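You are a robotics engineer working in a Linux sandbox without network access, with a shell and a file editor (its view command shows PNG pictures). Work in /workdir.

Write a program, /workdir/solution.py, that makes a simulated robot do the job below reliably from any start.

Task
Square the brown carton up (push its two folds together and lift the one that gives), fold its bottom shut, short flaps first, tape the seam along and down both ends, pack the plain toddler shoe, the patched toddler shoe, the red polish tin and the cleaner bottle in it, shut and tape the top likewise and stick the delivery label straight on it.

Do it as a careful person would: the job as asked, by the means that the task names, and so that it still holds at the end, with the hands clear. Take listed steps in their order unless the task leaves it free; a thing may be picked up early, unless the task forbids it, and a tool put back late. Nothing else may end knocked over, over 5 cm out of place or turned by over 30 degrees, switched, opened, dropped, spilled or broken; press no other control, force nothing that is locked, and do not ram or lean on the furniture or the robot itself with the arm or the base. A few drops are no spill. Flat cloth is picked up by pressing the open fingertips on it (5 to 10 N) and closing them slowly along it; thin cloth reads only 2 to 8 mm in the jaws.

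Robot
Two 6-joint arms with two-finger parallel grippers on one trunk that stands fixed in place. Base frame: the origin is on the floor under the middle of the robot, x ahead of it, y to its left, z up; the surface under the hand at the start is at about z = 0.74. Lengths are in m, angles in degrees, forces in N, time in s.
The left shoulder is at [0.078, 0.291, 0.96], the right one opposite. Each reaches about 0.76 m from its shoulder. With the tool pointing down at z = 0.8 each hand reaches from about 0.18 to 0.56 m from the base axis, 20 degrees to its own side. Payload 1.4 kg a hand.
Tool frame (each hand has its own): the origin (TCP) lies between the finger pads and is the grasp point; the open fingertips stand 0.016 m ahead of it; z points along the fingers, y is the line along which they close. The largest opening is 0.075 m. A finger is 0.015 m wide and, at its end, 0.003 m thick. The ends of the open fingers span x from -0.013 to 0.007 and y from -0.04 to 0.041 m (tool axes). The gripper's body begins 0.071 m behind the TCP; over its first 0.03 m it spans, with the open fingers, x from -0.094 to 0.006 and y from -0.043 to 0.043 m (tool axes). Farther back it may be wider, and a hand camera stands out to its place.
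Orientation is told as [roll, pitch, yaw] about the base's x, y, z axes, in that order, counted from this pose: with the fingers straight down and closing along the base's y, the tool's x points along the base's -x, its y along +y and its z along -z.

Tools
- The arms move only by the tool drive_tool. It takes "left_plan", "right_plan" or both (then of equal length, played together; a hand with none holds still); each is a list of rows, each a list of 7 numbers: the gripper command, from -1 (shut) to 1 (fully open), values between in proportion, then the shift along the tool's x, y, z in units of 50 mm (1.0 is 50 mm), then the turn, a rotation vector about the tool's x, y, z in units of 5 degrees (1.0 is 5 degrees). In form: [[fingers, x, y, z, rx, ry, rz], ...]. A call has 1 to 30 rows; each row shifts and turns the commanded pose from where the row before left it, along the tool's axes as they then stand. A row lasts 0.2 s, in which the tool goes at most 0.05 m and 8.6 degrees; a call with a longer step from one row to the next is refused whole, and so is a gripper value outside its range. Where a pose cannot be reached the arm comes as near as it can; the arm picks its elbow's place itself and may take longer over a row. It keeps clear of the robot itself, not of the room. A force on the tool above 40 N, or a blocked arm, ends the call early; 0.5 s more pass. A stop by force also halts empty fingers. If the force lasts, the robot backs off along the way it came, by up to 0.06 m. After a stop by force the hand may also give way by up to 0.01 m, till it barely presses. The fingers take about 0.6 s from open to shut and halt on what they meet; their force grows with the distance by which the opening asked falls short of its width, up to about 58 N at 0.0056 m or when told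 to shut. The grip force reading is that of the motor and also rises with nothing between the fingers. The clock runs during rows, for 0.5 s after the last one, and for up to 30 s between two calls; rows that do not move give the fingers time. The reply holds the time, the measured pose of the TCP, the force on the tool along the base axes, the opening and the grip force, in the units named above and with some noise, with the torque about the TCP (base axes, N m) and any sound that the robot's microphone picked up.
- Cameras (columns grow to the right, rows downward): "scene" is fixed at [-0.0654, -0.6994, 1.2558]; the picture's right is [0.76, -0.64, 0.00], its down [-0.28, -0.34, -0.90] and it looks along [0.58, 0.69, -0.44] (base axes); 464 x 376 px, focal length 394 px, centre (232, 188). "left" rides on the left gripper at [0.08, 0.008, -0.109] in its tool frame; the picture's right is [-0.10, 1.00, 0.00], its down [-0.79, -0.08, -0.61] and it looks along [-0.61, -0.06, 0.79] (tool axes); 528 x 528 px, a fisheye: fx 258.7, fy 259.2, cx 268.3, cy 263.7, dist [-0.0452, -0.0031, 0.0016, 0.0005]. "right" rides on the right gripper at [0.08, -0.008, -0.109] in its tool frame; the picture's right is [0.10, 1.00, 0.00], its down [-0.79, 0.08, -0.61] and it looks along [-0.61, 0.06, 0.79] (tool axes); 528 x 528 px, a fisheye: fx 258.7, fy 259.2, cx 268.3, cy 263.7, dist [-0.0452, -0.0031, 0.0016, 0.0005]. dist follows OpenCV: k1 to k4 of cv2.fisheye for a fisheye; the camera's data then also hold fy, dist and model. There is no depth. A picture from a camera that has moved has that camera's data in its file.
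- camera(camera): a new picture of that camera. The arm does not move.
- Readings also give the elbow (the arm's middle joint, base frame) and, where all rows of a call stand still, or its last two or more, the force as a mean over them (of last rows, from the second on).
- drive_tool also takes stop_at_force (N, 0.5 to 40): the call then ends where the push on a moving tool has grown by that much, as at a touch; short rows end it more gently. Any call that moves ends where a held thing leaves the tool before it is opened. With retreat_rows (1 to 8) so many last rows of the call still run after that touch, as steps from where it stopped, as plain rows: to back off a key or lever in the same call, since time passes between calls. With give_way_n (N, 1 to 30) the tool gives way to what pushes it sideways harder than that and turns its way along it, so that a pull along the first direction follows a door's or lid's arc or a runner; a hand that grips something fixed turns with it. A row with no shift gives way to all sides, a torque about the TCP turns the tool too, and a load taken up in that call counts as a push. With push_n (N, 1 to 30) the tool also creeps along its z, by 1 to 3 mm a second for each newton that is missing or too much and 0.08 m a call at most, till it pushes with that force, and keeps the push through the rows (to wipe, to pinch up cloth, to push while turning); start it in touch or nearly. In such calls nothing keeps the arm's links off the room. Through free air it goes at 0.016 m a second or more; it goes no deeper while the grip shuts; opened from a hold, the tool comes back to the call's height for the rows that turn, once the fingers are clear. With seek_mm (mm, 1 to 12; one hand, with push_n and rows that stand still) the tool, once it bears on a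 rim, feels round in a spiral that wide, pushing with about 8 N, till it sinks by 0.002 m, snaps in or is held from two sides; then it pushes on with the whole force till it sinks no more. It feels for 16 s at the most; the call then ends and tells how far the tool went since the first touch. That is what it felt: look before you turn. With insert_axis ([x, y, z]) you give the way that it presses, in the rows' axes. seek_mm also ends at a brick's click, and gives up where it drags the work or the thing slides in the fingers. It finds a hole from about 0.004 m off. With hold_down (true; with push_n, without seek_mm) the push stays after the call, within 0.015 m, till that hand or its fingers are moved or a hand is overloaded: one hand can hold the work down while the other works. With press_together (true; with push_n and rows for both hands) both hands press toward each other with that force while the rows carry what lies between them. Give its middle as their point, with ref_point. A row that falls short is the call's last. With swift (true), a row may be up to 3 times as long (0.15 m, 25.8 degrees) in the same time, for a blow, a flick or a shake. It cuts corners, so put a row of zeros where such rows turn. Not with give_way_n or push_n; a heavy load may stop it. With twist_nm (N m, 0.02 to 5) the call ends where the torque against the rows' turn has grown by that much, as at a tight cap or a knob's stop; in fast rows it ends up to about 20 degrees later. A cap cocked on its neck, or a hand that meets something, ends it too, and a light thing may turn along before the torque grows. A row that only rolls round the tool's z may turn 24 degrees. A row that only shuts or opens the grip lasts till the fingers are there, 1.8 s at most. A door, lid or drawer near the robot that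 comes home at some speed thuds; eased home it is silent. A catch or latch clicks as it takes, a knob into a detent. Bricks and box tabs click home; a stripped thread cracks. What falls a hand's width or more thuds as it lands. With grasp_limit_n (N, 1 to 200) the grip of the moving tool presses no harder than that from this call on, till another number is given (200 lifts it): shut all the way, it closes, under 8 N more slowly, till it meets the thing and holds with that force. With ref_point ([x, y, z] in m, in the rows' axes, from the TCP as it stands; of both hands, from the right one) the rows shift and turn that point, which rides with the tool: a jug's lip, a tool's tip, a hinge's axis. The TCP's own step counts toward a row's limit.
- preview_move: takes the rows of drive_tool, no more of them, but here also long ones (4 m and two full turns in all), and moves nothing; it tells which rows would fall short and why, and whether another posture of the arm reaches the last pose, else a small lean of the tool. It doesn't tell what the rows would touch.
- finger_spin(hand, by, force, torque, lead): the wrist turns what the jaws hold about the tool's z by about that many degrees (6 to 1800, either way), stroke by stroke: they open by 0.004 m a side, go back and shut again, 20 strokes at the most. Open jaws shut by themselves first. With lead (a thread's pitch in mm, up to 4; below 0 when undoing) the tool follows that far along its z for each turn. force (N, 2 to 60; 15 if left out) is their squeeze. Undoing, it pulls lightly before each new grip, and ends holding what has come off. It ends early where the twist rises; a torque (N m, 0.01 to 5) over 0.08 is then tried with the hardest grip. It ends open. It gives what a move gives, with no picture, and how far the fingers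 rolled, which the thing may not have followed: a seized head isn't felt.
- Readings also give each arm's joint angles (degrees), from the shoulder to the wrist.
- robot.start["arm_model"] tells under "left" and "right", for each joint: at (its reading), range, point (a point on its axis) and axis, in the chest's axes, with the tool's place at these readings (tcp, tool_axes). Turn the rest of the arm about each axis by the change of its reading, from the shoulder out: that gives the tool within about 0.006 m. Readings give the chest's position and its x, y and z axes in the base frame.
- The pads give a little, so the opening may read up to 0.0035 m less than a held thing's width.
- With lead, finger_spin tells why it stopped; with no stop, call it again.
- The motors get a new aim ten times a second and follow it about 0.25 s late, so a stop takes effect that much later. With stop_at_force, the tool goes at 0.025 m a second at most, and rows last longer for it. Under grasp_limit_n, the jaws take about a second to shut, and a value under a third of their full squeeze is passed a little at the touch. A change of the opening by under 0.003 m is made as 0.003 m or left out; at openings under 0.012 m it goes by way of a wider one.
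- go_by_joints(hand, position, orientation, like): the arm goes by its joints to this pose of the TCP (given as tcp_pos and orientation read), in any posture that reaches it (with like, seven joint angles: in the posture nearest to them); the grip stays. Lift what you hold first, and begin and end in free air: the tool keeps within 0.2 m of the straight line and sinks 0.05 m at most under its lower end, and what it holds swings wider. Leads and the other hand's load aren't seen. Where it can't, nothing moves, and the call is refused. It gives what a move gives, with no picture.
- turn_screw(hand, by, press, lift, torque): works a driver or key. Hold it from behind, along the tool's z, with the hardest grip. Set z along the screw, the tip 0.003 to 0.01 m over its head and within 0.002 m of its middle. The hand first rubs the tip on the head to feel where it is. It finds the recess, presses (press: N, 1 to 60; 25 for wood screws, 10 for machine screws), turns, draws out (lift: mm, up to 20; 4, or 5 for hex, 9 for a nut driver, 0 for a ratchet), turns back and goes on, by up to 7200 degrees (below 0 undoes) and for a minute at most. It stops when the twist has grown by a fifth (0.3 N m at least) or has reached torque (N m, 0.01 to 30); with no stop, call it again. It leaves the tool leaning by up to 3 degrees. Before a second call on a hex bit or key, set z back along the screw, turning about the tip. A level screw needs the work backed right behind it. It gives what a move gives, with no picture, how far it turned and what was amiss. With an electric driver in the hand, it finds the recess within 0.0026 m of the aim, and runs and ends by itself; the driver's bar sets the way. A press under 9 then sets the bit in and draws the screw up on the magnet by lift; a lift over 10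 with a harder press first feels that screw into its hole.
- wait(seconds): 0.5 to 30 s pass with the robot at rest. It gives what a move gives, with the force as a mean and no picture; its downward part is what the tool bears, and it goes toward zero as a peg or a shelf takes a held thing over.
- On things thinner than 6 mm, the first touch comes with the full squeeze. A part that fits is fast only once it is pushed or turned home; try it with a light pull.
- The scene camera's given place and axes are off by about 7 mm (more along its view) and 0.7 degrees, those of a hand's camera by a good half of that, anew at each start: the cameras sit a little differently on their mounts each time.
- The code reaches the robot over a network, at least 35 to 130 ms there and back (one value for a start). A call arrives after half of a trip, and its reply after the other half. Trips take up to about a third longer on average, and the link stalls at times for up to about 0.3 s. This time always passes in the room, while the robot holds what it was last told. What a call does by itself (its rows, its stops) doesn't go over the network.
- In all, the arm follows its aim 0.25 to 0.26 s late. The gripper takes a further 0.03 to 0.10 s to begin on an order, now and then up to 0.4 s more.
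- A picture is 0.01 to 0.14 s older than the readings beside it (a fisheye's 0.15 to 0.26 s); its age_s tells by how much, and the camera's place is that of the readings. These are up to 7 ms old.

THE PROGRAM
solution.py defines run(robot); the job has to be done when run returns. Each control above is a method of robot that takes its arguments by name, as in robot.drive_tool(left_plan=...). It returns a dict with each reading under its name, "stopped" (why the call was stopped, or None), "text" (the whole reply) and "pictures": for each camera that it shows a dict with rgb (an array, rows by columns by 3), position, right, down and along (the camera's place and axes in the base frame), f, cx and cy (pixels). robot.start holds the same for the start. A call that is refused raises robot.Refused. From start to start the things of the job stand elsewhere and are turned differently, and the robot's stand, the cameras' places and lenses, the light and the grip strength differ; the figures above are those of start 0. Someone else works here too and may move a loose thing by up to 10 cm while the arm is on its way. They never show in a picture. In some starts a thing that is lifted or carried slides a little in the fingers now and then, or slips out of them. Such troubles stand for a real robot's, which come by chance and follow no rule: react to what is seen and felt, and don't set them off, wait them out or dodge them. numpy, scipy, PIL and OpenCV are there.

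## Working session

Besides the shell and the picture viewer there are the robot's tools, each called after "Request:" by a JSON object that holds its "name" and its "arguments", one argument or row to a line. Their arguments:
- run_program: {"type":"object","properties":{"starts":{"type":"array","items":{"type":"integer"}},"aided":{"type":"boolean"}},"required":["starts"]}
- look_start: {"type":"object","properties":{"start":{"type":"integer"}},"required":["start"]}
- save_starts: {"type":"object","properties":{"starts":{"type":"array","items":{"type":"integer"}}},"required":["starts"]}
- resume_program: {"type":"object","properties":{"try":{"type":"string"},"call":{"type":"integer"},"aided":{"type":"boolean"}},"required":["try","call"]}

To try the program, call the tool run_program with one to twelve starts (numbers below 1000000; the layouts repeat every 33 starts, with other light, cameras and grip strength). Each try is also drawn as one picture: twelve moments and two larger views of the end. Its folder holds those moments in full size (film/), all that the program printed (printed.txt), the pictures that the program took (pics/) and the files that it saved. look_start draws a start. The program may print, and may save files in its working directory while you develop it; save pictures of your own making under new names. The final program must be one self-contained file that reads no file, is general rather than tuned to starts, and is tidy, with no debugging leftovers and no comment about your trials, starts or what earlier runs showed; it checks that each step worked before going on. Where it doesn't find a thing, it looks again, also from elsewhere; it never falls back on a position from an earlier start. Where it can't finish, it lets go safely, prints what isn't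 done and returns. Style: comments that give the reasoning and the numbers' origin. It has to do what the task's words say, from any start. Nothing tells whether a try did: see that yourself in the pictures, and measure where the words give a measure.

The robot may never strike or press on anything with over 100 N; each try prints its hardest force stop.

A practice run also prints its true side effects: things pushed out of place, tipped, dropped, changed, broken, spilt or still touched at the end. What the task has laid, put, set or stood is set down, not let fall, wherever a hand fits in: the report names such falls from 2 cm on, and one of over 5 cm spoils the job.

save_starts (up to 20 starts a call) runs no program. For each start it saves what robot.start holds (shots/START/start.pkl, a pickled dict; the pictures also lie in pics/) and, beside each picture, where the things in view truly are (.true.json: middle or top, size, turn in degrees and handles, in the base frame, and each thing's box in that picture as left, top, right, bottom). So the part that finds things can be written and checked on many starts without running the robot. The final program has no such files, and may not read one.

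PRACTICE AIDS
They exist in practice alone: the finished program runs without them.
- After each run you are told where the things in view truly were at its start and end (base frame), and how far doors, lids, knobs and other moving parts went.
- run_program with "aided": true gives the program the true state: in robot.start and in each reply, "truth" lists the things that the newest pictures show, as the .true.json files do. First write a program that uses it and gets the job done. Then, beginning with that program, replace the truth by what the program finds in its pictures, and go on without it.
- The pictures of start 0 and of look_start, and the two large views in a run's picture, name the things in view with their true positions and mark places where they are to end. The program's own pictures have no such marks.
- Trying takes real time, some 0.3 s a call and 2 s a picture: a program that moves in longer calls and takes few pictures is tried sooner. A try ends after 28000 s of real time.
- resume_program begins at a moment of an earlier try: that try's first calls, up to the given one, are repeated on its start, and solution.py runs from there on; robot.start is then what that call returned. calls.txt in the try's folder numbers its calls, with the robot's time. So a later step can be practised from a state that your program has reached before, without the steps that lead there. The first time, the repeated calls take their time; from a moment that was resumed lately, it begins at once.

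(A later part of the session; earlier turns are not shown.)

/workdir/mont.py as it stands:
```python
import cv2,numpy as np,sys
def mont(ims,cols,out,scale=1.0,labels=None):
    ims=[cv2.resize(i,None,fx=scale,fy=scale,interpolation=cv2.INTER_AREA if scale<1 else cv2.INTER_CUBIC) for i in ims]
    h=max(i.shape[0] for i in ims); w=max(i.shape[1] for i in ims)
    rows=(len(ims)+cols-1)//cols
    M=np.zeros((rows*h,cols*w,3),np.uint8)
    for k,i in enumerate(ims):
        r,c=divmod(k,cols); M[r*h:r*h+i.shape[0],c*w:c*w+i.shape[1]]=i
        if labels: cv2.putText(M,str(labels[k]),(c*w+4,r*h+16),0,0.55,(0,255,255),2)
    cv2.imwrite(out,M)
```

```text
truly, at the start (base frame, m): plain toddler shoe middle [0.439, 0.116, 0.761], turned 84.0 degrees; brown carton inside top [0.451, -0.216, 0.828], turned -85.0 degrees; patched toddler shoe middle [0.449, -0.005, 0.761], turned 106.0 degrees; red polish tin middle [0.44, 0.25, 0.752], turned 178.0 degrees; cleaner bottle middle [0.695, -0.108, 0.784], turned 86.0 degrees; delivery label middle [0.642, 0.147, 0.815], turned -90.0 degrees; brown carton left bottom flap middle [0.403, -0.185, 0.749], turned to 0.0 degrees (shut 90.0, open 0.0); brown carton front bottom flap middle [0.402, -0.22, 0.742], turned to 0.0 degrees (shut 90.0, open 0.0); brown carton left wall middle [0.497, -0.176, 0.749], turned to 2.0 degrees (shut 90.0, open 0.0); brown carton back bottom flap middle [0.418, -0.389, 0.752], turned to 0.0 degrees (shut 90.0, open 0.0); brown carton left top flap middle [0.592, -0.167, 0.749], turned to 0.0 degrees (shut 90.0, open 0.0); brown carton right bottom flap middle [0.425, -0.424, 0.745], turned to -0.0 degrees (shut 90.0, open 0.0); brown carton front top flap middle [0.599, -0.202, 0.742], turned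 to 0.0 degrees (shut 90.0, open 0.0); brown carton back wall middle [0.516, -0.38, 0.752], turned to 178.0 degrees (shut 90.0, open 0.0); brown carton right wall middle [0.52, -0.415, 0.745], turned to 2.0 degrees (shut 90.0, open 0.0)
truly, at the end (base frame, m): brown carton middle [0.484, -0.057, 0.797], turned -49.0 degrees; delivery label middle [0.382, -0.137, 0.855], turned -137.0 degrees; brown carton back top flap middle [0.381, -0.137, 0.853], turned to 90.2 degrees (shut 90.0, open 0.0); brown carton right top flap middle [0.469, -0.169, 0.848], turned to 91.3 degrees (shut 90.0, open 0.0); brown carton back wall middle [0.348, -0.165, 0.797], turned to 87.9 degrees (shut 90.0, open 0.0); brown carton right wall middle [0.496, -0.203, 0.797], turned to 92.1 degrees (shut 90.0, open 0.0); brown carton front top flap middle [0.451, -0.085, 0.853], turned to 90.2 degrees (shut 90.0, open 0.0); brown carton left top flap middle [0.363, -0.053, 0.849], turned to 90.0 degrees (shut 90.0, open 0.0)
truly, parts that move: brown carton left bottom flap turns from 90 (shut) to 0 (open) degrees: 0 at the start, 0 to 157 on the way, 89.9 at the end; brown carton front bottom flap turns from 90 (shut) to 0 (open) degrees: 0 at the start, -2 to 90.3 on the way, 90 at the end; brown carton left wall turns from 90 (shut) to 0 (open) degrees: 2 at the start, 2 to 135 on the way, 92.1 at the end; brown carton back bottom flap turns from 90 (shut) to 0 (open) degrees: 0 at the start, -9.8 to 90.3 on the way, 90 at the end; brown carton left top flap turns from 90 (shut) to 0 (open) degrees: 0 at the start, 0 to 145.6 on the way, 90 at the end; brown carton right bottom flap turns from 90 (shut) to 0 (open) degrees: -0 at the start, -0 to 145.2 on the way, 89.8 at the end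; brown carton front top flap turns from 90 (shut) to 0 (open) degrees: 0 at the start, -10.8 to 90.3 on the way, 90.2 at the end; brown carton back wall turns from 90 (shut) to 0 (open) degrees: 178 at the start, 45 to 178 on the way, 87.9 at the end

start 345: the program ran to its end; ended at 1292 s after 749 calls; force stops 0; side effects: none; picture: runs/150_start345/film.png
truly, at the start (base frame, m): plain toddler shoe middle [0.526, 0.193, 0.761], turned -6.0 degrees; brown carton inside top [0.453, -0.16, 0.828], turned -78.0 degrees; patched toddler shoe middle [0.422, 0.175, 0.761], turned 5.0 degrees; red polish tin middle [0.7, 0.027, 0.752], turned -61.0 degrees; cleaner bottle middle [0.732, 0.125, 0.784], turned 83.0 degrees; delivery label middle [0.647, 0.243, 0.815], turned -81.0 degrees; brown carton left bottom flap middle [0.401, -0.135, 0.749], turned to 0.0 degrees (shut 90.0, open 0.0); brown carton front bottom flap middle [0.405, -0.17, 0.742], turned to 0.0 degrees (shut 90.0, open 0.0); brown carton left wall middle [0.494, -0.116, 0.749], turned to 2.0 degrees (shut 90.0, open 0.0); brown carton back bottom flap middle [0.439, -0.337, 0.752], turned to 0.0 degrees (shut 90.0, open 0.0); brown carton right bottom flap middle [0.45, -0.37, 0.745], turned to -0.0 degrees (shut 90.0, open 0.0); brown carton left top flap middle [0.587, -0.097, 0.749], turned to 0.0 degrees (shut 90.0, open 0.0); brown carton back wall middle [0.536, -0.317, 0.752], turned to 178.0 degrees (shut 90.0, open 0.0); brown carton front top flap middle [0.598, -0.13, 0.742], turned to 0.0 degrees (shut 90.0, open 0.0); brown carton right wall middle [0.543, -0.351, 0.745], turned to 2.0 degrees (shut 90.0, open 0.0); brown carton back top flap middle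 [0.633, -0.297, 0.752], turned to 0.0 degrees (shut 90.0, open 0.0)
truly, at the end (base frame, m): brown carton middle [0.532, -0.044, 0.797], turned -44.0 degrees; delivery label middle [0.44, -0.136, 0.855], turned -137.0 degrees; brown carton back top flap middle [0.437, -0.134, 0.853], turned to 90.2 degrees (shut 90.0, open 0.0); brown carton right top flap middle [0.527, -0.158, 0.848], turned to 91.8 degrees (shut 90.0, open 0.0); brown carton back wall middle [0.407, -0.165, 0.797], turned to 87.9 degrees (shut 90.0, open 0.0); brown carton left top flap middle [0.411, -0.052, 0.849], turned to 90.0 degrees (shut 90.0, open 0.0); brown carton front top flap middle [0.502, -0.075, 0.853], turned to 90.2 degrees (shut 90.0, open 0.0)
truly, parts that move: brown carton left bottom flap turns from 90 (shut) to 0 (open) degrees: 0 at the start, 0 to 152.7 on the way, 89.9 at the end; brown carton front bottom flap turns from 90 (shut) to 0 (open) degrees: 0 at the start, -2 to 90.3 on the way, 90 at the end; brown carton left wall turns from 90 (shut) to 0 (open) degrees: 2 at the start, 2 to 135 on the way, 92.1 at the end; brown carton back bottom flap turns from 90 (shut) to 0 (open) degrees: 0 at the start, -10.4 to 90.3 on the way, 90.2 at the end; brown carton right bottom flap turns from 90 (shut) to 0 (open) degrees: -0 at the start, -0 to 147.3 on the way, 89.8 at the end; brown carton left top flap turns from 90 (shut) to 0 (open) degrees: 0 at the start, 0 to 146.5 on the way, 90 at the end; brown carton back wall turns from 90 (shut) to 0 (open) degrees: 178 at the start, 45 to 178 on the way, 87.9 at the end; brown carton front top flap turns from 90 (shut) to 0 (open) degrees: 0 at the start, -11.2 to 90.3 on the way, 90.2 at the end

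start 346: the program ran to its end; ended at 1326 s after 754 calls; force stops 0; side effects: none; picture: runs/150_start346/film.png
truly, at the start (base frame, m): brown carton middle [0.455, -0.099, 0.742], turned -66.0 degrees; plain toddler shoe middle [0.379, 0.256, 0.761], turned 72.0 degrees; brown carton inside top [0.41, -0.119, 0.828], turned -66.0 degrees; patched toddler shoe middle [0.411, 0.117, 0.761], turned -85.0 degrees; red polish tin middle [0.599, 0.118, 0.752], turned -111.0 degrees; cleaner bottle middle [0.713, 0.003, 0.784], turned -142.0 degrees; delivery label middle [0.517, 0.256, 0.815], turned -90.0 degrees; brown carton left bottom flap middle [0.354, -0.105, 0.749], turned to 0.0 degrees (shut 90.0, open 0.0); brown carton front bottom flap middle [0.365, -0.138, 0.742], turned to 0.0 degrees (shut 90.0, open 0.0); brown carton left wall middle [0.441, -0.066, 0.749], turned to 2.0 degrees (shut 90.0, open 0.0); label feeder middle [0.543, 0.256, 0.777], turned -90.0 degrees; brown carton left top flap middle [0.528, -0.028, 0.749], turned to 0.0 degrees (shut 90.0, open 0.0); brown carton back bottom flap middle [0.434, -0.294, 0.752], turned to 0.0 degrees (shut 90.0, open 0.0); brown carton front top flap middle [0.546, -0.059, 0.742], turned to 0.0 degrees (shut 90.0, open 0.0); brown carton back wall middle [0.524, -0.254, 0.752], turned to 178.0 degrees (shut 90.0, open 0.0); brown carton right bottom flap middle [0.451, -0.324, 0.745], turned to -0.0 degrees (shut 90.0, open 0.0)
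truly, at the end (base frame, m): brown carton middle [0.488, -0.054, 0.797], turned -48.0 degrees; delivery label middle [0.39, -0.137, 0.855], turned -137.0 degrees; brown carton back top flap middle [0.387, -0.137, 0.853], turned to 90.2 degrees (shut 90.0, open 0.0); brown carton right top flap middle [0.476, -0.167, 0.848], turned to 91.7 degrees (shut 90.0, open 0.0); brown carton back wall middle [0.356, -0.166, 0.797], turned to 87.9 degrees (shut 90.0, open 0.0); brown carton right wall middle [0.504, -0.2, 0.797], turned to 92.1 degrees (shut 90.0, open 0.0); brown carton front top flap middle [0.456, -0.083, 0.853], turned to 90.2 degrees (shut 90.0, open 0.0); label feeder middle [0.543, 0.256, 0.777], turned -90.0 degrees
truly, parts that move: brown carton left bottom flap turns from 90 (shut) to 0 (open) degrees: 0 at the start, 0 to 150.1 on the way, 89.9 at the end; brown carton front bottom flap turns from 90 (shut) to 0 (open) degrees: 0 at the start, -1.7 to 90.3 on the way, 90 at the end; brown carton left wall turns from 90 (shut) to 0 (open) degrees: 2 at the start, 2 to 135 on the way, 92.1 at the end; brown carton left top flap turns from 90 (shut) to 0 (open) degrees: 0 at the start, 0 to 144.6 on the way, 90 at the end; brown carton back bottom flap turns from 90 (shut) to 0 (open) degrees: 0 at the start, -9.9 to 90.3 on the way, 90 at the end; brown carton front top flap turns from 90 (shut) to 0 (open) degrees: 0 at the start, -10.6 to 90.3 on the way, 90.2 at the end; brown carton back wall turns from 90 (shut) to 0 (open) degrees: 178 at the start, 45 to 178 on the way, 87.9 at the end; brown carton right bottom flap turns from 90 (shut) to 0 (open) degrees: -0 at the start, -0 to 147.2 on the way, 89.8 at the end
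Trying to pack the tin: a move was stopped: stopped in row 5 (left hand): the held thing left the tool; the commanded pose is now the measured one

start 351: the program ran to its end; ended at 856 s after 516 calls; force stops 0; side effects: plain toddler shoe was let fall 5 cm into its place; picture: runs/150_start351/film.png
truly, at the start (base frame, m): brown carton middle [0.485, -0.061, 0.742], turned -77.0 degrees; plain toddler shoe middle [0.532, 0.259, 0.761], turned 151.0 degrees; brown carton inside top [0.437, -0.072, 0.828], turned -77.0 degrees; patched toddler shoe middle [0.43, 0.127, 0.761], turned -94.0 degrees; red polish tin middle [0.561, 0.135, 0.752], turned -93.0 degrees; cleaner bottle middle [0.704, 0.004, 0.784], turned 91.0 degrees; delivery label middle [0.696, 0.203, 0.815], turned -66.0 degrees; brown carton left bottom flap middle [0.385, -0.049, 0.749], turned to 0.0 degrees (shut 90.0, open 0.0); brown carton front bottom flap middle [0.389, -0.084, 0.742], turned to 0.0 degrees (shut 90.0, open 0.0); brown carton back bottom flap middle [0.429, -0.249, 0.752], turned to 0.0 degrees (shut 90.0, open 0.0); brown carton left wall middle [0.477, -0.026, 0.749], turned to 2.0 degrees (shut 90.0, open 0.0); brown carton right bottom flap middle [0.441, -0.282, 0.745], turned to -0.0 degrees (shut 90.0, open 0.0); brown carton back wall middle [0.525, -0.226, 0.752], turned to 178.0 degrees (shut 90.0, open 0.0); brown carton left top flap middle [0.569, -0.004, 0.749], turned to 0.0 degrees (shut 90.0, open 0.0); brown carton right wall middle [0.533, -0.26, 0.745], turned to 2.0 degrees (shut 90.0, open 0.0); brown carton front top flap middle [0.581, -0.038, 0.742], turned to 0.0 degrees (shut 90.0, open 0.0)
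truly, at the end (base frame, m): brown carton middle [0.467, -0.287, 0.797], turned -83.0 degrees; plain toddler shoe middle [0.531, 0.275, 0.761], turned 122.0 degrees; patched toddler shoe middle [0.43, 0.127, 0.761], turned -94.0 degrees; red polish tin middle [0.561, 0.135, 0.752], turned -93.0 degrees; cleaner bottle middle [0.704, 0.004, 0.784], turned 91.0 degrees; delivery label middle [0.696, 0.203, 0.815], turned -66.0 degrees; brown carton right top flap middle [0.395, -0.415, 0.892], turned to 0.0 degrees (shut 90.0, open 0.0); brown carton back top flap middle [0.295, -0.302, 0.896], turned to 1.2 degrees (shut 90.0, open 0.0); brown carton front top flap middle [0.467, -0.287, 0.896], turned to -1.0 degrees (shut 90.0, open 0.0); brown carton left top flap middle [0.365, -0.173, 0.892], turned to -0.0 degrees (shut 90.0, open 0.0); brown carton right wall middle [0.395, -0.415, 0.797], turned to 92.1 degrees (shut 90.0, open 0.0); brown carton back wall middle [0.294, -0.302, 0.797], turned to 87.9 degrees (shut 90.0, open 0.0); brown carton left wall middle [0.365, -0.173, 0.797], turned to 92.1 degrees (shut 90.0, open 0.0); brown carton right bottom flap middle [0.392, -0.372, 0.746], turned to 90.0 degrees (shut 90.0, open 0.0); brown carton front bottom flap middle [0.424, -0.292, 0.742], turned to 90.2 degrees (shut 90.0, open 0.0)
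truly, parts that move: brown carton left bottom flap turns from 90 (shut) to 0 (open) degrees: 0 at the start, 0 to 151.6 on the way, 90 at the end; brown carton front bottom flap turns from 90 (shut) to 0 (open) degrees: 0 at the start, -2 to 90.3 on the way, 90.2 at the end; brown carton back bottom flap turns from 90 (shut) to 0 (open) degrees: 0 at the start, -10 to 90.3 on the way, 90.3 at the end; brown carton left wall turns from 90 (shut) to 0 (open) degrees: 2 at the start, 2 to 135 on the way, 92.1 at the end; brown carton right bottom flap turns from 90 (shut) to 0 (open) degrees: -0 at the start, -0 to 146.4 on the way, 90 at the end; brown carton back wall turns from 90 (shut) to 0 (open) degrees: 178 at the start, 45 to 178 on the way, 87.9 at the end; brown carton left top flap turns from 90 (shut) to 0 (open) degrees: 0 at the start, 0 to 0 on the way, -0 at the end; brown carton right wall turns from 90 (shut) to 0 (open) degrees: 2 at the start, 2 to 135 on the way, 92.1 at the end
Trying to pack the plain shoe: a move was stopped: stopped in row 5 (left hand): the held thing left the tool; the commanded pose is now the measured one
Trying to pack the plain shoe: the plain shoe is not in the left hand as it should be
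Trying to pack the plain shoe: the plain shoe is not in the left hand as it should be
Trying to pack the plain shoe: the plain shoe is not in the left hand as it should be
Trying to pack the plain shoe: the plain shoe is not in the left hand as it should be
Trying to pack the plain shoe: the plain shoe is not in the left hand as it should be
Not done: pack the plain shoe; pack the patched shoe; pack the tin; pack the bottle; bring the carton between the hands; fold the short top flaps; set it straight again; have the tape gun ready again; fold the long top flaps; tape the top; put the tape gun down; stick the label on; see that the label lies straight

start 356: the program ran to its end; ended at 1376 s after 751 calls; force stops 0; side effects: none; picture: runs/150_start356/film.png
truly, at the start (base frame, m): plain toddler shoe middle [0.453, 0.263, 0.761], turned 113.0 degrees; brown carton inside top [0.441, -0.073, 0.828], turned -96.0 degrees; patched toddler shoe middle [0.448, 0.147, 0.761], turned -105.0 degrees; red polish tin middle [0.589, 0.124, 0.752], turned -74.0 degrees; cleaner bottle middle [0.707, 0.147, 0.784], turned 70.0 degrees; delivery label middle [0.603, 0.283, 0.815], turned -105.0 degrees; brown carton left bottom flap middle [0.399, -0.034, 0.749], turned to 0.0 degrees (shut 90.0, open 0.0); brown carton front bottom flap middle [0.392, -0.069, 0.742], turned to 0.0 degrees (shut 90.0, open 0.0); brown carton back bottom flap middle [0.375, -0.238, 0.752], turned to 0.0 degrees (shut 90.0, open 0.0); brown carton left wall middle [0.494, -0.043, 0.749], turned to 2.0 degrees (shut 90.0, open 0.0); brown carton right bottom flap middle [0.376, -0.273, 0.745], turned to -0.0 degrees (shut 90.0, open 0.0); brown carton back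 wall middle [0.474, -0.247, 0.752], turned to 178.0 degrees (shut 90.0, open 0.0); brown carton right wall middle [0.47, -0.282, 0.745], turned to 2.0 degrees (shut 90.0, open 0.0); brown carton left top flap middle [0.588, -0.052, 0.749], turned to 0.0 degrees (shut 90.0, open 0.0); brown carton front top flap middle [0.589, -0.088, 0.742], turned to 0.0 degrees (shut 90.0, open 0.0); label feeder middle [0.628, 0.276, 0.777], turned -105.0 degrees
truly, at the end (base frame, m): delivery label middle [0.392, -0.124, 0.855], turned -137.0 degrees; brown carton back top flap middle [0.39, -0.126, 0.853], turned to 90.3 degrees (shut 90.0, open 0.0); brown carton right top flap middle [0.479, -0.157, 0.846], turned to 93.6 degrees (shut 90.0, open 0.0); brown carton back wall middle [0.358, -0.155, 0.797], turned to 87.9 degrees (shut 90.0, open 0.0); brown carton right wall middle [0.506, -0.191, 0.797], turned to 92.1 degrees (shut 90.0, open 0.0); brown carton front top flap middle [0.46, -0.073, 0.853], turned to 90.3 degrees (shut 90.0, open 0.0)
truly, parts that move: brown carton left bottom flap turns from 90 (shut) to 0 (open) degrees: 0 at the start, 0 to 153.1 on the way, 89.9 at the end; brown carton front bottom flap turns from 90 (shut) to 0 (open) degrees: 0 at the start, -2.1 to 90.3 on the way, 90 at the end; brown carton back bottom flap turns from 90 (shut) to 0 (open) degrees: 0 at the start, -10 to 90.4 on the way, 90 at the end; brown carton left wall turns from 90 (shut) to 0 (open) degrees: 2 at the start, 2 to 135 on the way, 92.1 at the end; brown carton right bottom flap turns from 90 (shut) to 0 (open) degrees: -0 at the start, -0 to 148.8 on the way, 89.8 at the end; brown carton back wall turns from 90 (shut) to 0 (open) degrees: 178 at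 the start, 45 to 178 on the way, 87.9 at the end; brown carton right wall turns from 90 (shut) to 0 (open) degrees: 2 at the start, 2 to 135 on the way, 92.1 at the end; brown carton left top flap turns from 90 (shut) to 0 (open) degrees: 0 at the start, 0 to 144.1 on the way, 90 at the end

start 357: the program ran to its end; ended at 1268 s after 749 calls; force stops 0; side effects: none; picture: runs/150_start357/film.png
truly, at the start (base frame, m): plain toddler shoe middle [0.423, 0.311, 0.761], turned -2.0 degrees; brown carton inside top [0.41, -0.055, 0.828], turned -87.0 degrees; patched toddler shoe middle [0.461, 0.158, 0.761], turned 94.0 degrees; red polish tin middle [0.656, 0.138, 0.752], turned 145.0 degrees; cleaner bottle middle [0.71, 0.018, 0.784], turned -1.0 degrees; delivery label middle [0.56, 0.287, 0.815], turned -57.0 degrees; brown carton left bottom flap middle [0.363, -0.022, 0.749], turned to 0.0 degrees (shut 90.0, open 0.0); brown carton front bottom flap middle [0.361, -0.057, 0.742], turned to 0.0 degrees (shut 90.0, open 0.0); brown carton back bottom flap middle [0.37, -0.227, 0.752], turned to 0.0 degrees (shut 90.0, open 0.0); brown carton left wall middle [0.458, -0.017, 0.749], turned to 2.0 degrees (shut 90.0, open 0.0); brown carton right bottom flap middle [0.375, -0.262, 0.745], turned to -0.0 degrees (shut 90.0, open 0.0); brown carton back wall middle [0.468, -0.222, 0.752], turned to 178.0 degrees (shut 90.0, open 0.0); brown carton right wall middle [0.47, -0.257, 0.745], turned to 2.0 degrees (shut 90.0, open 0.0); brown carton left top flap middle [0.553, -0.012, 0.749], turned to 0.0 degrees (shut 90.0, open 0.0); brown carton front top flap middle [0.558, -0.047, 0.742], turned to 0.0 degrees (shut 90.0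, open 0.0); label feeder middle [0.582, 0.301, 0.777], turned -57.0 degrees
truly, at the end (base frame, m): brown carton middle [0.489, -0.057, 0.797], turned -48.0 degrees; delivery label middle [0.386, -0.137, 0.855], turned -139.0 degrees; brown carton back top flap middle [0.388, -0.139, 0.853], turned to 90.1 degrees (shut 90.0, open 0.0); brown carton right top flap middle [0.476, -0.17, 0.848], turned to 91.9 degrees (shut 90.0, open 0.0); brown carton back wall middle [0.355, -0.168, 0.797], turned to 87.9 degrees (shut 90.0, open 0.0); brown carton right wall middle [0.503, -0.204, 0.797], turned to 92.1 degrees (shut 90.0, open 0.0); brown carton front top flap middle [0.457, -0.086, 0.853], turned to 90.2 degrees (shut 90.0, open 0.0); brown carton left top flap middle [0.369, -0.055, 0.849], turned to 90.0 degrees (shut 90.0, open 0.0)
truly, parts that move: brown carton left bottom flap turns from 90 (shut) to 0 (open) degrees: 0 at the start, 0 to 153 on the way, 89.7 at the end; brown carton front bottom flap turns from 90 (shut) to 0 (open) degrees: 0 at the start, -2 to 90.3 on the way, 90 at the end; brown carton back bottom flap turns from 90 (shut) to 0 (open) degrees: 0 at the start, -9.9 to 90.3 on the way, 90 at the end; brown carton left wall turns from 90 (shut) to 0 (open) degrees: 2 at the start, 2 to 135 on the way, 92.1 at the end; brown carton right bottom flap turns from 90 (shut) to 0 (open) degrees: -0 at the start, -0 to 147.5 on the way, 89.8 at the end; brown carton back wall turns from 90 (shut) to 0 (open) degrees: 178 at the start, 45 to 178 on the way, 87.9 at the end; brown carton right wall turns from 90 (shut) to 0 (open) degrees: 2 at the start, 2 to 135 on the way, 92.1 at the end; brown carton left top flap turns from 90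 (shut) to 0 (open) degrees: 0 at the start, 0 to 144.6 on the way, 90 at the end

start 360: the program ran to its end; ended at 1324 s after 757 calls; force stops 0; side effects: none; picture: runs/150_start360/film.png
truly, at the start (base frame, m): brown carton middle [0.49, -0.038, 0.742], turned -74.0 degrees; plain toddler shoe middle [0.471, 0.313, 0.761], turned -102.0 degrees; brown carton inside top [0.442, -0.052, 0.828], turned -74.0 degrees; patched toddler shoe middle [0.467, 0.16, 0.761], turned -98.0 degrees; red polish tin middle [0.675, 0.086, 0.752], turned -117.0 degrees; cleaner bottle middle [0.561, 0.399, 0.784], turned -156.0 degrees; delivery label middle [0.614, 0.29, 0.815], turned -85.0 degrees; brown carton left bottom flap middle [0.389, -0.03, 0.749], turned to 0.0 degrees (shut 90.0, open 0.0); brown carton front bottom flap middle [0.395, -0.065, 0.742], turned to 0.0 degrees (shut 90.0, open 0.0); brown carton left wall middle [0.48, -0.004, 0.749], turned to 2.0 degrees (shut 90.0, open 0.0); brown carton back bottom flap middle [0.442, -0.228, 0.752], turned to 0.0 degrees (shut 90.0, open 0.0); brown carton right bottom flap middle [0.455, -0.261, 0.745], turned to -0.0 degrees (shut 90.0, open 0.0); brown carton back wall middle [0.537, -0.201, 0.752], turned to 178.0 degrees (shut 90.0, open 0.0); brown carton left top flap middle [0.571, 0.022, 0.749], turned to 0.0 degrees (shut 90.0, open 0.0); brown carton front top flap middle [0.585, -0.01, 0.742], turned to 0.0 degrees (shut 90.0, open 0.0); brown carton right wall middle [0.547, -0.235, 0.745], turned to 2.0 degrees (shut 90.0, open 0.0)
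truly, at the end (base frame, m): brown carton middle [0.521, -0.055, 0.797], turned -46.0 degrees; delivery label middle [0.424, -0.143, 0.855], turned -136.0 degrees; brown carton back top flap middle [0.423, -0.141, 0.853], turned to 90.2 degrees (shut 90.0, open 0.0); brown carton right top flap middle [0.513, -0.168, 0.848], turned to 91.6 degrees (shut 90.0, open 0.0); brown carton back wall middle [0.393, -0.172, 0.797], turned to 87.9 degrees (shut 90.0, open 0.0); brown carton front top flap middle [0.49, -0.085, 0.853], turned to 90.2 degrees (shut 90.0, open 0.0); brown carton left top flap middle [0.401, -0.058, 0.849], turned to 90.0 degrees (shut 90.0, open 0.0); brown carton right wall middle [0.542, -0.2, 0.797], turned to 92.1 degrees (shut 90.0, open 0.0)
truly, parts that move: brown carton left bottom flap turns from 90 (shut) to 0 (open) degrees: 0 at the start, 0 to 154 on the way, 90 at the end; brown carton front bottom flap turns from 90 (shut) to 0 (open) degrees: 0 at the start, -3.1 to 90.3 on the way, 90 at the end; brown carton left wall turns from 90 (shut) to 0 (open) degrees: 2 at the start, 2 to 135 on the way, 92.1 at the end; brown carton back bottom flap turns from 90 (shut) to 0 (open) degrees: 0 at the start, -9.9 to 90.4 on the way, 90 at the end; brown carton right bottom flap turns from 90 (shut) to 0 (open) degrees: -0 at the start, -0 to 145.4 on the way, 89.8 at the end; brown carton back wall turns from 90 (shut) to 0 (open) degrees: 178 at the start, 45 to 178 on the way, 87.9 at the end; brown carton left top flap turns from 90 (shut) to 0 (open) degrees: 0 at the start, 0 to 144.4 on the way, 90 at the end; brown carton front top flap turns from 90 (shut) to 0 (open) degrees: 0 at the start, -11 to 90.3 on the way, 90.2 at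 the end

start 335: the program ran to its end; ended at 1343 s after 775 calls; force stops 0; side effects: none; picture: runs/150_start335/film.png
truly, at the start (base frame, m): brown carton middle [0.316, -0.095, 0.742], turned -75.0 degrees; plain toddler shoe middle [0.241, 0.279, 0.761], turned 169.0 degrees; brown carton inside top [0.268, -0.108, 0.828], turned -75.0 degrees; patched toddler shoe middle [0.339, 0.152, 0.761], turned -87.0 degrees; red polish tin middle [0.491, 0.035, 0.752], turned 109.0 degrees; cleaner bottle middle [0.351, 0.262, 0.784], turned -148.0 degrees; delivery label middle [0.508, 0.217, 0.815], turned -92.0 degrees; brown carton left wall middle [0.307, -0.061, 0.749], turned to 2.0 degrees (shut 90.0, open 0.0); brown carton left bottom flap middle [0.215, -0.086, 0.749], turned to 0.0 degrees (shut 90.0, open 0.0); brown carton front bottom flap middle [0.221, -0.121, 0.742], turned to 0.0 degrees (shut 90.0, open 0.0); brown carton left top flap middle [0.399, -0.036, 0.749], turned to 0.0 degrees (shut 90.0, open 0.0); brown carton front top flap middle [0.412, -0.069, 0.742], turned to 0.0 degrees (shut 90.0, open 0.0); label feeder middle [0.534, 0.216, 0.777], turned -92.0 degrees; brown carton back wall middle [0.361, -0.259, 0.752], turned to 178.0 degrees (shut 90.0, open 0.0); brown carton back bottom flap middle [0.266, -0.285, 0.752], turned to 0.0 degrees (shut 90.0, open 0.0); brown carton back top flap middle [0.456, -0.233, 0.752], turned to 0.0 degrees (shut 90.0, open 0.0)
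truly, at the end (base frame, m): brown carton middle [0.502, -0.045, 0.797], turned -48.0 degrees; delivery label middle [0.4, -0.128, 0.855], turned -141.0 degrees; brown carton back top flap middle [0.401, -0.128, 0.853], turned to 90.3 degrees (shut 90.0, open 0.0); brown carton right top flap middle [0.489, -0.158, 0.848], turned to 91.9 degrees (shut 90.0, open 0.0); brown carton back wall middle [0.369, -0.156, 0.797], turned to 88.0 degrees (shut 90.0, open 0.0); brown carton right wall middle [0.517, -0.192, 0.797], turned to 92.0 degrees (shut 90.0, open 0.0); brown carton front top flap middle [0.47, -0.074, 0.853], turned to 90.2 degrees (shut 90.0, open 0.0); label feeder middle [0.534, 0.216, 0.777], turned -92.0 degrees; red tape gun middle [0.445, -0.504, 0.769], turned -2.0 degrees
truly, parts that move: brown carton left wall turns from 90 (shut) to 0 (open) degrees: 2 at the start, 2 to 135 on the way, 92 at the end; brown carton left bottom flap turns from 90 (shut) to 0 (open) degrees: 0 at the start, 0 to 91.9 on the way, 89.9 at the end; brown carton front bottom flap turns from 90 (shut) to 0 (open) degrees: 0 at the start, -2.1 to 90.3 on the way, 90 at the end; brown carton left top flap turns from 90 (shut) to 0 (open) degrees: 0 at the start, 0 to 145.5 on the way, 90 at the end; brown carton front top flap turns from 90 (shut) to 0 (open) degrees: 0 at the start, -11.1 to 90.3 on the way, 90.2 at the end; brown carton back wall turns from 90 (shut) to 0 (open) degrees: 178 at the start, 45 to 178 on the way, 88 at the end; brown carton back bottom flap turns from 90 (shut) to 0 (open) degrees: 0 at the start, -10.1 to 90.3 on the way, 90 at the end; brown carton back top flap turns from 90 (shut) to 0 (open) degrees: 0 at the start, -9.3 to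 90.3 on the way, 90.3 at the end

start 336: the program ran to its end; ended at 1276 s after 751 calls; force stops 0; side effects: none; picture: runs/150_start336/film.png
truly, at the start (base frame, m): plain toddler shoe middle [0.451, 0.235, 0.761], turned 72.0 degrees; brown carton inside top [0.457, -0.183, 0.828], turned -72.0 degrees; patched toddler shoe middle [0.362, 0.033, 0.761], turned -75.0 degrees; red polish tin middle [0.523, 0.02, 0.752], turned -91.0 degrees; cleaner bottle middle [0.708, -0.068, 0.784], turned 15.0 degrees; delivery label middle [0.665, 0.073, 0.815], turned -100.0 degrees; brown carton left bottom flap middle [0.403, -0.164, 0.749], turned to 0.0 degrees (shut 90.0, open 0.0); brown carton front bottom flap middle [0.41, -0.198, 0.742], turned to 0.0 degrees (shut 90.0, open 0.0); brown carton left wall middle [0.493, -0.135, 0.749], turned to 2.0 degrees (shut 90.0, open 0.0); brown carton back bottom flap middle [0.461, -0.36, 0.752], turned to 0.0 degrees (shut 90.0, open 0.0); brown carton left top flap middle [0.584, -0.106, 0.749], turned to 0.0 degrees (shut 90.0, open 0.0); brown carton right bottom flap middle [0.476, -0.392, 0.745], turned to -0.0 degrees (shut 90.0, open 0.0); brown carton back wall middle [0.555, -0.33, 0.752], turned to 178.0 degrees (shut 90.0, open 0.0); brown carton front top flap middle [0.598, -0.138, 0.742], turned to 0.0 degrees (shut 90.0, open 0.0)
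truly, at the end (base frame, m): brown carton middle [0.49, -0.058, 0.797], turned -50.0 degrees; delivery label middle [0.385, -0.137, 0.855], turned -141.0 degrees; brown carton back top flap middle [0.386, -0.136, 0.853], turned to 90.3 degrees (shut 90.0, open 0.0); brown carton right top flap middle [0.473, -0.17, 0.847], turned to 92.8 degrees (shut 90.0, open 0.0); brown carton back wall middle [0.353, -0.164, 0.797], turned to 87.9 degrees (shut 90.0, open 0.0); brown carton right wall middle [0.5, -0.204, 0.797], turned to 92.1 degrees (shut 90.0, open 0.0); brown carton front top flap middle [0.457, -0.085, 0.853], turned to 90.2 degrees (shut 90.0, open 0.0); brown carton left top flap middle [0.37, -0.051, 0.849], turned to 90.0 degrees (shut 90.0, open 0.0)
truly, parts that move: brown carton left bottom flap turns from 90 (shut) to 0 (open) degrees: 0 at the start, 0 to 155.7 on the way, 89.9 at the end; brown carton front bottom flap turns from 90 (shut) to 0 (open) degrees: 0 at the start, -1.4 to 90.3 on the way, 90 at the end; brown carton left wall turns from 90 (shut) to 0 (open) degrees: 2 at the start, 2 to 135 on the way, 92.1 at the end; brown carton back bottom flap turns from 90 (shut) to 0 (open) degrees: 0 at the start, -10.2 to 90.3 on the way, 90 at the end; brown carton left top flap turns from 90 (shut) to 0 (open) degrees: 0 at the start, 0 to 145.7 on the way, 90 at the end; brown carton right bottom flap turns from 90 (shut) to 0 (open) degrees: -0 at the start, -0 to 146.8 on the way, 89.7 at the end; brown carton back wall turns from 90 (shut) to 0 (open) degrees: 178 at the start, 45 to 178 on the way, 87.9 at the end; brown carton front top flap turns from 90 (shut) to 0 (open) degrees: 0 at the start, -10.5 to 90.3 on the way, 90.2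 at the end
```

```bash
cd /workdir; cp final_144.py solution.py; grep -h nearer runs/150_*/log.txt | tr -d '\n'; echo; sed -n '/^== 17 /,$p' runs/150_start327/log.txt | head -48 | cut -c1-190; echo; sed -n '/^== 14 /,$p' runs/150_start351/log.txt | head -75 | cut -c1-170
```

```text
   nearer 0.0068   nearer 0.0066   nearer 0.0071   nearer 0.0055   nearer 0.0064   nearer 0.0065   nearer 0.0078   nearer 0.0072   nearer 0.0071   nearer 0.0071   nearer 0.0076   nearer 0.0074
== 17 pack the bottle  call 477 t828 cpu37
#478 R[359,-357,1176] F[-2,0,-3] o68 e[-2,-1,0]
#479 L[514,375,870] F[0,0,2] o75 e[-2,-6,6]
#481 cam left babf=90 ribf=90
   search bottle 0.564 0.403 0 off 3 4 0 q0.85 
   best carry the bottle  1
#482 L[514,375,870] F[0,0,1] o75 e[-2,-6,5]
#483 L[552,413,846] F[-8,-2,0] o75 e[0,-2,-1]
#484 L[553,416,848] F[-8,-2,-1] o75 e[1,-2,0]
#486 cam left babf=90 lew=92
   search bottle 0.566 0.404 0 off 5 5 0 q0.87 
#487 L[559,408,790] F[4,1,2] o75 e[0,-1,1]
#488 L[560,408,790] F[0,0,0] o36 e[0,-2,1]
#489 L[560,406,831] F[8,3,0] o36 e[0,-3,-3]
#490 L[410,-55,831] F[-4,4,0] o36 e[-1,0,2]
#491 L[412,-55,827] F[-5,5,-1] o36 e[-1,0,0]
#492 L[412,-56,801] F[0,0,1] o36 e[-1,-1,2]
#493 L[411,-56,790] F[2,-2,4] o36 e[-2,-1,2]
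#494 L[410,-57,790] F[0,-1,1] o75 e[-2,-2,3]
#495 L[404,-49,845] F[2,-3,-1] o75 e[-1,-2,-2]
#496 L[371,298,1177] F[2,0,3] o75 e[3,0,0]
#497 R[310,-289,992] F[2,1,2] o68 e[-4,0,-1]
#499 cam right babf=90 frbf=90 lew=92 ribf=90
#500 R[358,-397,992] F[-4,1,-3] o68 e[-2,-1,0]
#502 cam right 
   carton 0.457 -0.291 98 off 6 2 0 shear -2 q0.96
#503 R[382,-77,917] F[-3,-2,0] o68 e[0,0,1]
#505 cam right 
   search bottle 0.419 -0.062 15 off 3 2 0 q0.96 
   best grip the bottle  1
#506 R[382,-78,916] F[-4,-2,-1] o75 e[-1,0,0]
#507 R[407,-70,868] F[-6,-4,0] o75 e[-2,0,0]
#508 R[408,-70,867] F[-6,-3,0] o75 e[-3,-1,0]
#510 cam right babf=90 frbf=90 lebf=90 lew=92 ribf=90
   search bottle 0.420 -0.062 15 off 4 2 0 q1.05 
#511 R[408,-70,807] F[-6,-3,1] o75 e[-3,-1,0]
#512 R[409,-69,806] F[2,1,1] o36 e[-2,-1,-1]
   MOVED cleaner bottle [-22. -12.   3.] tilt 23
#513 R[408,-70,849] F[3,2,-1] o33 e[-3,-1,-3]
#514 R[410,-70,854] F[0,-1,0] o12 e[-46,214,-175] !heard: thud !stopped in row 1 (right hand): the held thing left the tool; the commanded pose is now the measured one
TROUBLE  a move was stopped: stopped in row 1 (right hand): the held thing left the tool; the commanded pose is now the measured one | _play < move < travel < pack
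#515 cam scene babf=90 lebf=90 lew=92 ribf=90
#516 cam left 
#517 cam right 
#518 L[370,298,1176] F[0,0,0] o75 e[0,0,0]
#519 R[408,-71,853] F[3,2,0] o0 e[-1,-1,-1]
#520 R[409,-71,853] F[-3,-1,0] o20 e[-1,-1,-1]
#521 R[408,-72,881] F[0,0,-1] o20 e[-1,-1,-2]

== 14 pack the plain shoe  call 340 t619 cpu35
#341 R[369,-353,1175] F[-2,0,-4] o41 e[1,0,-3]
#342 L[526,247,834] F[-10,1,0] o75 e[1,-2,-2]
#344 cam left lew=92
   search plain shoe 0.532 0.258 -117 off 0 -1 2 q0.65 
   best carry the plain shoe  1
#345 L[525,247,833] F[6,0,0] o28 e[-1,-2,-3]
#346 L[547,257,830] F[6,-2,-1] o28 e[-2,-2,-3]
#347 L[548,259,832] F[2,-1,-1] o28 e[-2,-2,-4]
#349 cam left 
   search plain shoe 0.532 0.262 -119 off 0 3 -0 q0.67 
#350 L[564,274,778] F[-2,0,3] o28 e[0,-1,0]
#351 L[564,274,777] F[-4,2,0] o4 e[0,-1,-1]
#352 L[562,275,819] F[0,-1,-2] o4 e[-1,0,-5]
#353 L[553,229,842] F[-3,0,-2] o0 e[151,231,-3] !stopped in row 5 (left hand): the held thing left the tool; the commanded pose is now the measured one
TROUBLE  a move was stopped: stopped in row 5 (left hand): the held thing left the tool; the commanded pose is now the measured one | _play < move < travel < set_down < c
#354 cam scene frbf=90 lew=92
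#355 cam left 
#356 cam right lew=92 ribf=90
#357 L[553,230,842] F[-1,0,0] o0 e[0,0,0]
#358 L[553,230,842] F[0,1,0] o20 e[0,0,0]
#359 R[368,-354,1175] F[0,1,0] o52 e[0,0,0]
#360 L[546,226,868] F[-1,0,-2] o20 e[0,0,-3]
#361
#362 L[372,304,1179] F[1,0,0] o20 e[1,2,-2]
#363
#364 R[256,-349,994] F[2,-1,2] o52 e[1,-1,1]
#366 cam right frbf=90 lew=92
#367 R[258,-232,993] F[-2,-1,-2] o52 e[-1,-1,0]
#369 cam right frbf=90 lebf=90 lew=92
   carton 0.380 -0.294 97 off -0 0 0 shear -2 q0.98
== 14 pack the plain shoe  call 369 t656 cpu36
#370 R[412,116,884] F[-4,-4,-1] o52 e[1,-1,0]
#372 cam right frbf=90
#373 R[357,53,1016] F[4,5,2] o52 e[0,0,-1]
#375 cam right frbf=90 lew=92
   search plain shoe 0.552 0.269 50 off 9 15 179 q0.61 
#376 R[370,-353,1177] F[-1,1,-3] o52 e[3,0,-1]
#377 L[525,261,834] F[-4,0,0] o20 e[-2,1,0]
#379 cam left 
   search plain shoe 0.547 0.257 40 off 4 3 169 q0.43 
   best carry the plain shoe  1
#380 L[526,260,834] F[-4,0,0] o29 e[-1,1,1]
#381 L[517,218,836] F[7,0,-1] o29 e[-1,0,-1]
#382 L[518,218,836] F[6,-1,0] o29 e[-1,0,-1]
#384 cam left 
   search plain shoe 0.548 0.259 48 off 5 5 176 q0.64 
#385 L[529,209,787] F[-3,2,13] o29 e[-2,-1,9]
#386 L[530,208,780] F[0,0,0] o0 e[-1,-2,2]
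TROUBLE  the plain shoe is not in the left hand as it should be | check_grip < take < take_for < carry < bring < pack
#387 cam scene 
#388 cam left 
#389 cam right lew=92 ribf=90
#390 L[532,207,781] F[-2,0,0] o20 e[1,-3,3]
#391 R[370,-353,1178] F[0,-1,0] o65 e[2,1,0]
#392 L[530,209,809] F[1,0,-2] o20 e[0,0,-2]
#393 L[373,301,1181] F[1,0,-1] o20 e[2,-1,0]
#394 R[251,-350,994] F[2,0,2] o65 e[0,-2,1]
#396 cam right frbf=90 lew=92
#397 R[256,-231,993] F[-2,-1,-3] o65 e[-1,-1,0]
#399 cam right frbf=90 lebf=90 lew=92
   carton 0.380 -0.294 97 off -1 0 0 shear -2 q0.99
== 14 pack the plain shoe  call 399 t698 cpu39
#400 R[367,-355,1179] F[-2,1,-4] o65 e[0,-1,1]
#401 L[524,251,835] F[-2,0,0] o20 e[0,1,1]
#403 cam left frbf=90 lew=92
   search plain shoe 0.544 0.263 40 off 4 4 174 q0.44 
   best carry the plain shoe  1
#404 L[523,251,835] F[0,-1,2] o29 e[0,1,1]
#405 L[514,224,834] F[0,0,-1] o29 e[-2,0,-2]
#406 L[517,223,838] F[0,-1,-1] o29 e[0,0,0]
#408 cam left 
   search plain shoe 0.545 0.265 44 off 5 6 178 q0.63 
#409 L[525,217,787] F[-2,2,12] o29 e[-1,-1,8]
#410 L[526,216,780] F[0,0,2] o0 e[0,-1,2]
```

```bash
cd /workdir; ls runs/150_start351/fit_* | sed 's/.*\///' | tr '\n' ' '; cat t_gun3.py; cat t_gun4.py; cat kept.py
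```

```text
fit_062_gun.pkl fit_067_gun.pkl fit_080_carton.pkl fit_091_carton.pkl fit_102_carton.pkl fit_140_carton.pkl fit_156_carton.pkl fit_185_carton.pkl fit_201_carton.pkl fit_240_carton.pkl fit_243_gun.pkl fit_248_gun.pkl fit_256_held_gun.pkl fit_308_carton.pkl fit_324_carton.pkl fit_340_carton.pkl fit_344_plain_shoe.pkl fit_349_plain_shoe.pkl fit_369_carton.pkl fit_375_plain_shoe.pkl fit_379_plain_shoe.pkl fit_384_plain_shoe.pkl fit_399_carton.pkl fit_403_plain_shoe.pkl fit_408_plain_shoe.pkl fit_423_carton.pkl fit_427_plain_shoe.pkl fit_432_plain_shoe.pkl fit_447_carton.pkl fit_451_plain_shoe.pkl fit_456_plain_shoe.pkl fit_471_carton.pkl fit_475_plain_shoe.pkl fit_480_plain_shoe.pkl fit_495_carton.pkl fit_498_gun.pkl fit_503_gun.pkl fit_515_gun.pkl # t_gun3.py fitfile...: every lie of the fallen gun on saved pictures
from kept import *
import kept, time
kept.log=print
kept.compare=lambda n,x: np.round(x,3) if x is not None else None
imgs=[]
for f in sys.argv[1:]:
    run=os.path.dirname(f); S=pickle.load(open(run+'/states.pkl','rb')); n=int(f.split('fit_')[1].split('_')[0]); d=load(f)
    def fresh():
        scene=unflat(pickle.loads(zlib.decompress(S[max(k for k in S if k<=n)][2]))); scene.places['gun']=d['guess']; scene.dropped.add('gun'); return scene
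    T=d['truth'].get('red tape gun'); print(f,len(d['pics']),T and (T['centre'],T['yaw'],T.get('tilt')))
    ALL=kept.FALLEN['gun']
    for sh in ALL:
        kept.FALLEN['gun']=[sh]; fresh().search('gun',d['pics'])
    kept.FALLEN['gun']=ALL; sc=fresh(); ok=sc.search('gun',d['pics'])
    for p in d['pics'][:2]:
        imgs+= [draw(p,placed_looks(sc.shapes['gun'].looks[:1],sc.at('gun')),(0,255,255)), classes(p)]
n=4; imgs+=[np.zeros_like(imgs[0])]*(-len(imgs)%n)
cv2.imwrite('v/m1.png',cv2.resize(np.vstack([np.hstack(imgs[i:i+n]) for i in range(0,len(imgs),n)]),None,fx=.85,fy=.85,interpolation=cv2.INTER_AREA))
# t_gun4.py [list]: the search for a fallen thing on all saved fits with two or more pictures
from kept import *
import kept, time, json
name=sys.argv[1]; TRUE={'gun':'red tape gun','plain shoe':'plain toddler shoe','patched shoe':'patched toddler shoe'}
lst='/tmp/list_%s.json'%name
if not os.path.exists(lst):
    L=[]
    for f in sorted(glob.glob('runs/1[0-9][0-9]_*/fit_*%s.pkl'%name)):
        if 'held' in f or 'packed' in f or os.path.getsize(f)<150000: continue
        d=pickle.load(open(f,'rb'))
        if len(d['pics'])>=2 and 'grey' in d['pics'][0]['colours']: L.append(f)
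    json.dump(L,open(lst,'w'))
L=json.load(open(lst)); print(len(L))
out=[]
kept.log=lambda *a: out.append(a)
kept.compare=lambda n,x: np.round(x,3) if x is not None else None
k,m=(int(sys.argv[2]),int(sys.argv[3])) if len(sys.argv)>3 else (0,1)
for f in L[k::m]:
    run=os.path.dirname(f); n=int(f.split('fit_')[1].split('_')[0]); d=load(f); nm=d['name']
    try:
        S=pickle.load(open(run+'/states.pkl','rb')); blob=S[max(k for k in S if k<=n)][2]
    except Exception as e: print(f,'no state'); continue
    def fresh():
        scene=unflat(pickle.loads(zlib.decompress(blob))); scene.places[nm]=d['guess']; scene.dropped.add(nm); scene.shapes=dict(THINGS); return scene
    T=d['truth'].get(TRUE[nm]); ALL=kept.FALLEN[nm]; qs=[]
    for sh in ALL:
        kept.FALLEN[nm]=[sh]; sc=fresh(); sc.search(nm,d['pics']); qs.append((float(out[-1][3][1:]),out[-1][2]))
    kept.FALLEN[nm]=ALL; i=int(np.argmax([q for q,_ in qs]))
    print(f[5:],len(d['pics']),T and (T['centre'][:2],T['yaw'],T.get('tilt')),'->',i,qs[i][1],[q for q,_ in qs],flush=True)
# kept.py: load fits saved by keep(); draw overlays
import glob,pickle,sys,os
from mont import mont
src=''.join(open(f).read() for f in sorted(glob.glob('/workdir/fin/[a-z]_*.py')))
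spy=open('/workdir/dev/spy.py').read().replace('open("log.txt", "w")','open("/dev/null","w")')
exec(src+spy); DRY=True
def load(f):
    d=pickle.load(open(f,'rb')); P=[]
    for q in d['pics']:
        p=object.__new__(Picture); p.__dict__.update(q); p.rgb=cv2.imdecode(q['rgb'],1); p.pose=unflat(q['pose'])
        p.colours={k:np.unpackbits(v)[:528*528].reshape(528,528).astype(bool) for k,v in q['colours'].items()}; P.append(p)
        if 'grey' in p.colours: p.colours.setdefault('steel',p.colours['grey'])
    d['pics']=P; d['guess']=unflat(d['guess']); sc=object.__new__(Scene); sc.free=d['free']; d['scene']=sc; return d
def true_carton(d):
    T=d['truth']; g=d['guess']
    if 'brown carton' not in T: return None
    th=next((T[n]['now'] for n in('left wall','right wall') if n in T),None)
    if th is None and 'back wall' in T: th=180-T['back wall']['now']
    f=T['brown carton']; c=np.array(f['centre'][:2])
    if 'back wall' in T: mid=(c+T['back wall']['centre'][:2])/2
    else: return None
    return vec(*mid, f['yaw']+180*round((g.place[2]-f['yaw'])/180), 90-th)
def draw(p,parts,col,img=None):
    img=p.rgb[...,::-1].copy() if img is None else img
    for solids,_ in parts:
        for s in solids:
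            try: h=spatial.ConvexHull(s,qhull_options='QJ')
            except Exception: continue
            E={tuple(sorted(e)) for t in h.simplices for e in itertools.combinations(t,2)} if len(s)>8 else [(i,j) for i in range(len(s)) for j in range(i) if bin(i^j).count('1')==1]
            for i,j in E: cv2.polylines(img,[np.round(16*p.pixels(np.linspace(s[i],s[j],8))).astype(np.int32)],False,col,1,cv2.LINE_AA,4)
    return img
def classes(p):
    img=np.zeros((528,528,3),np.uint8)
    for k,c in dict(teal=(120,120,0),brown=(40,110,190),red=(0,0,255),green=(0,255,0),white=(255,255,255)).items(): img[p.colours[k]]=c
    img[~p.colours['shown']]=60
    return img
```

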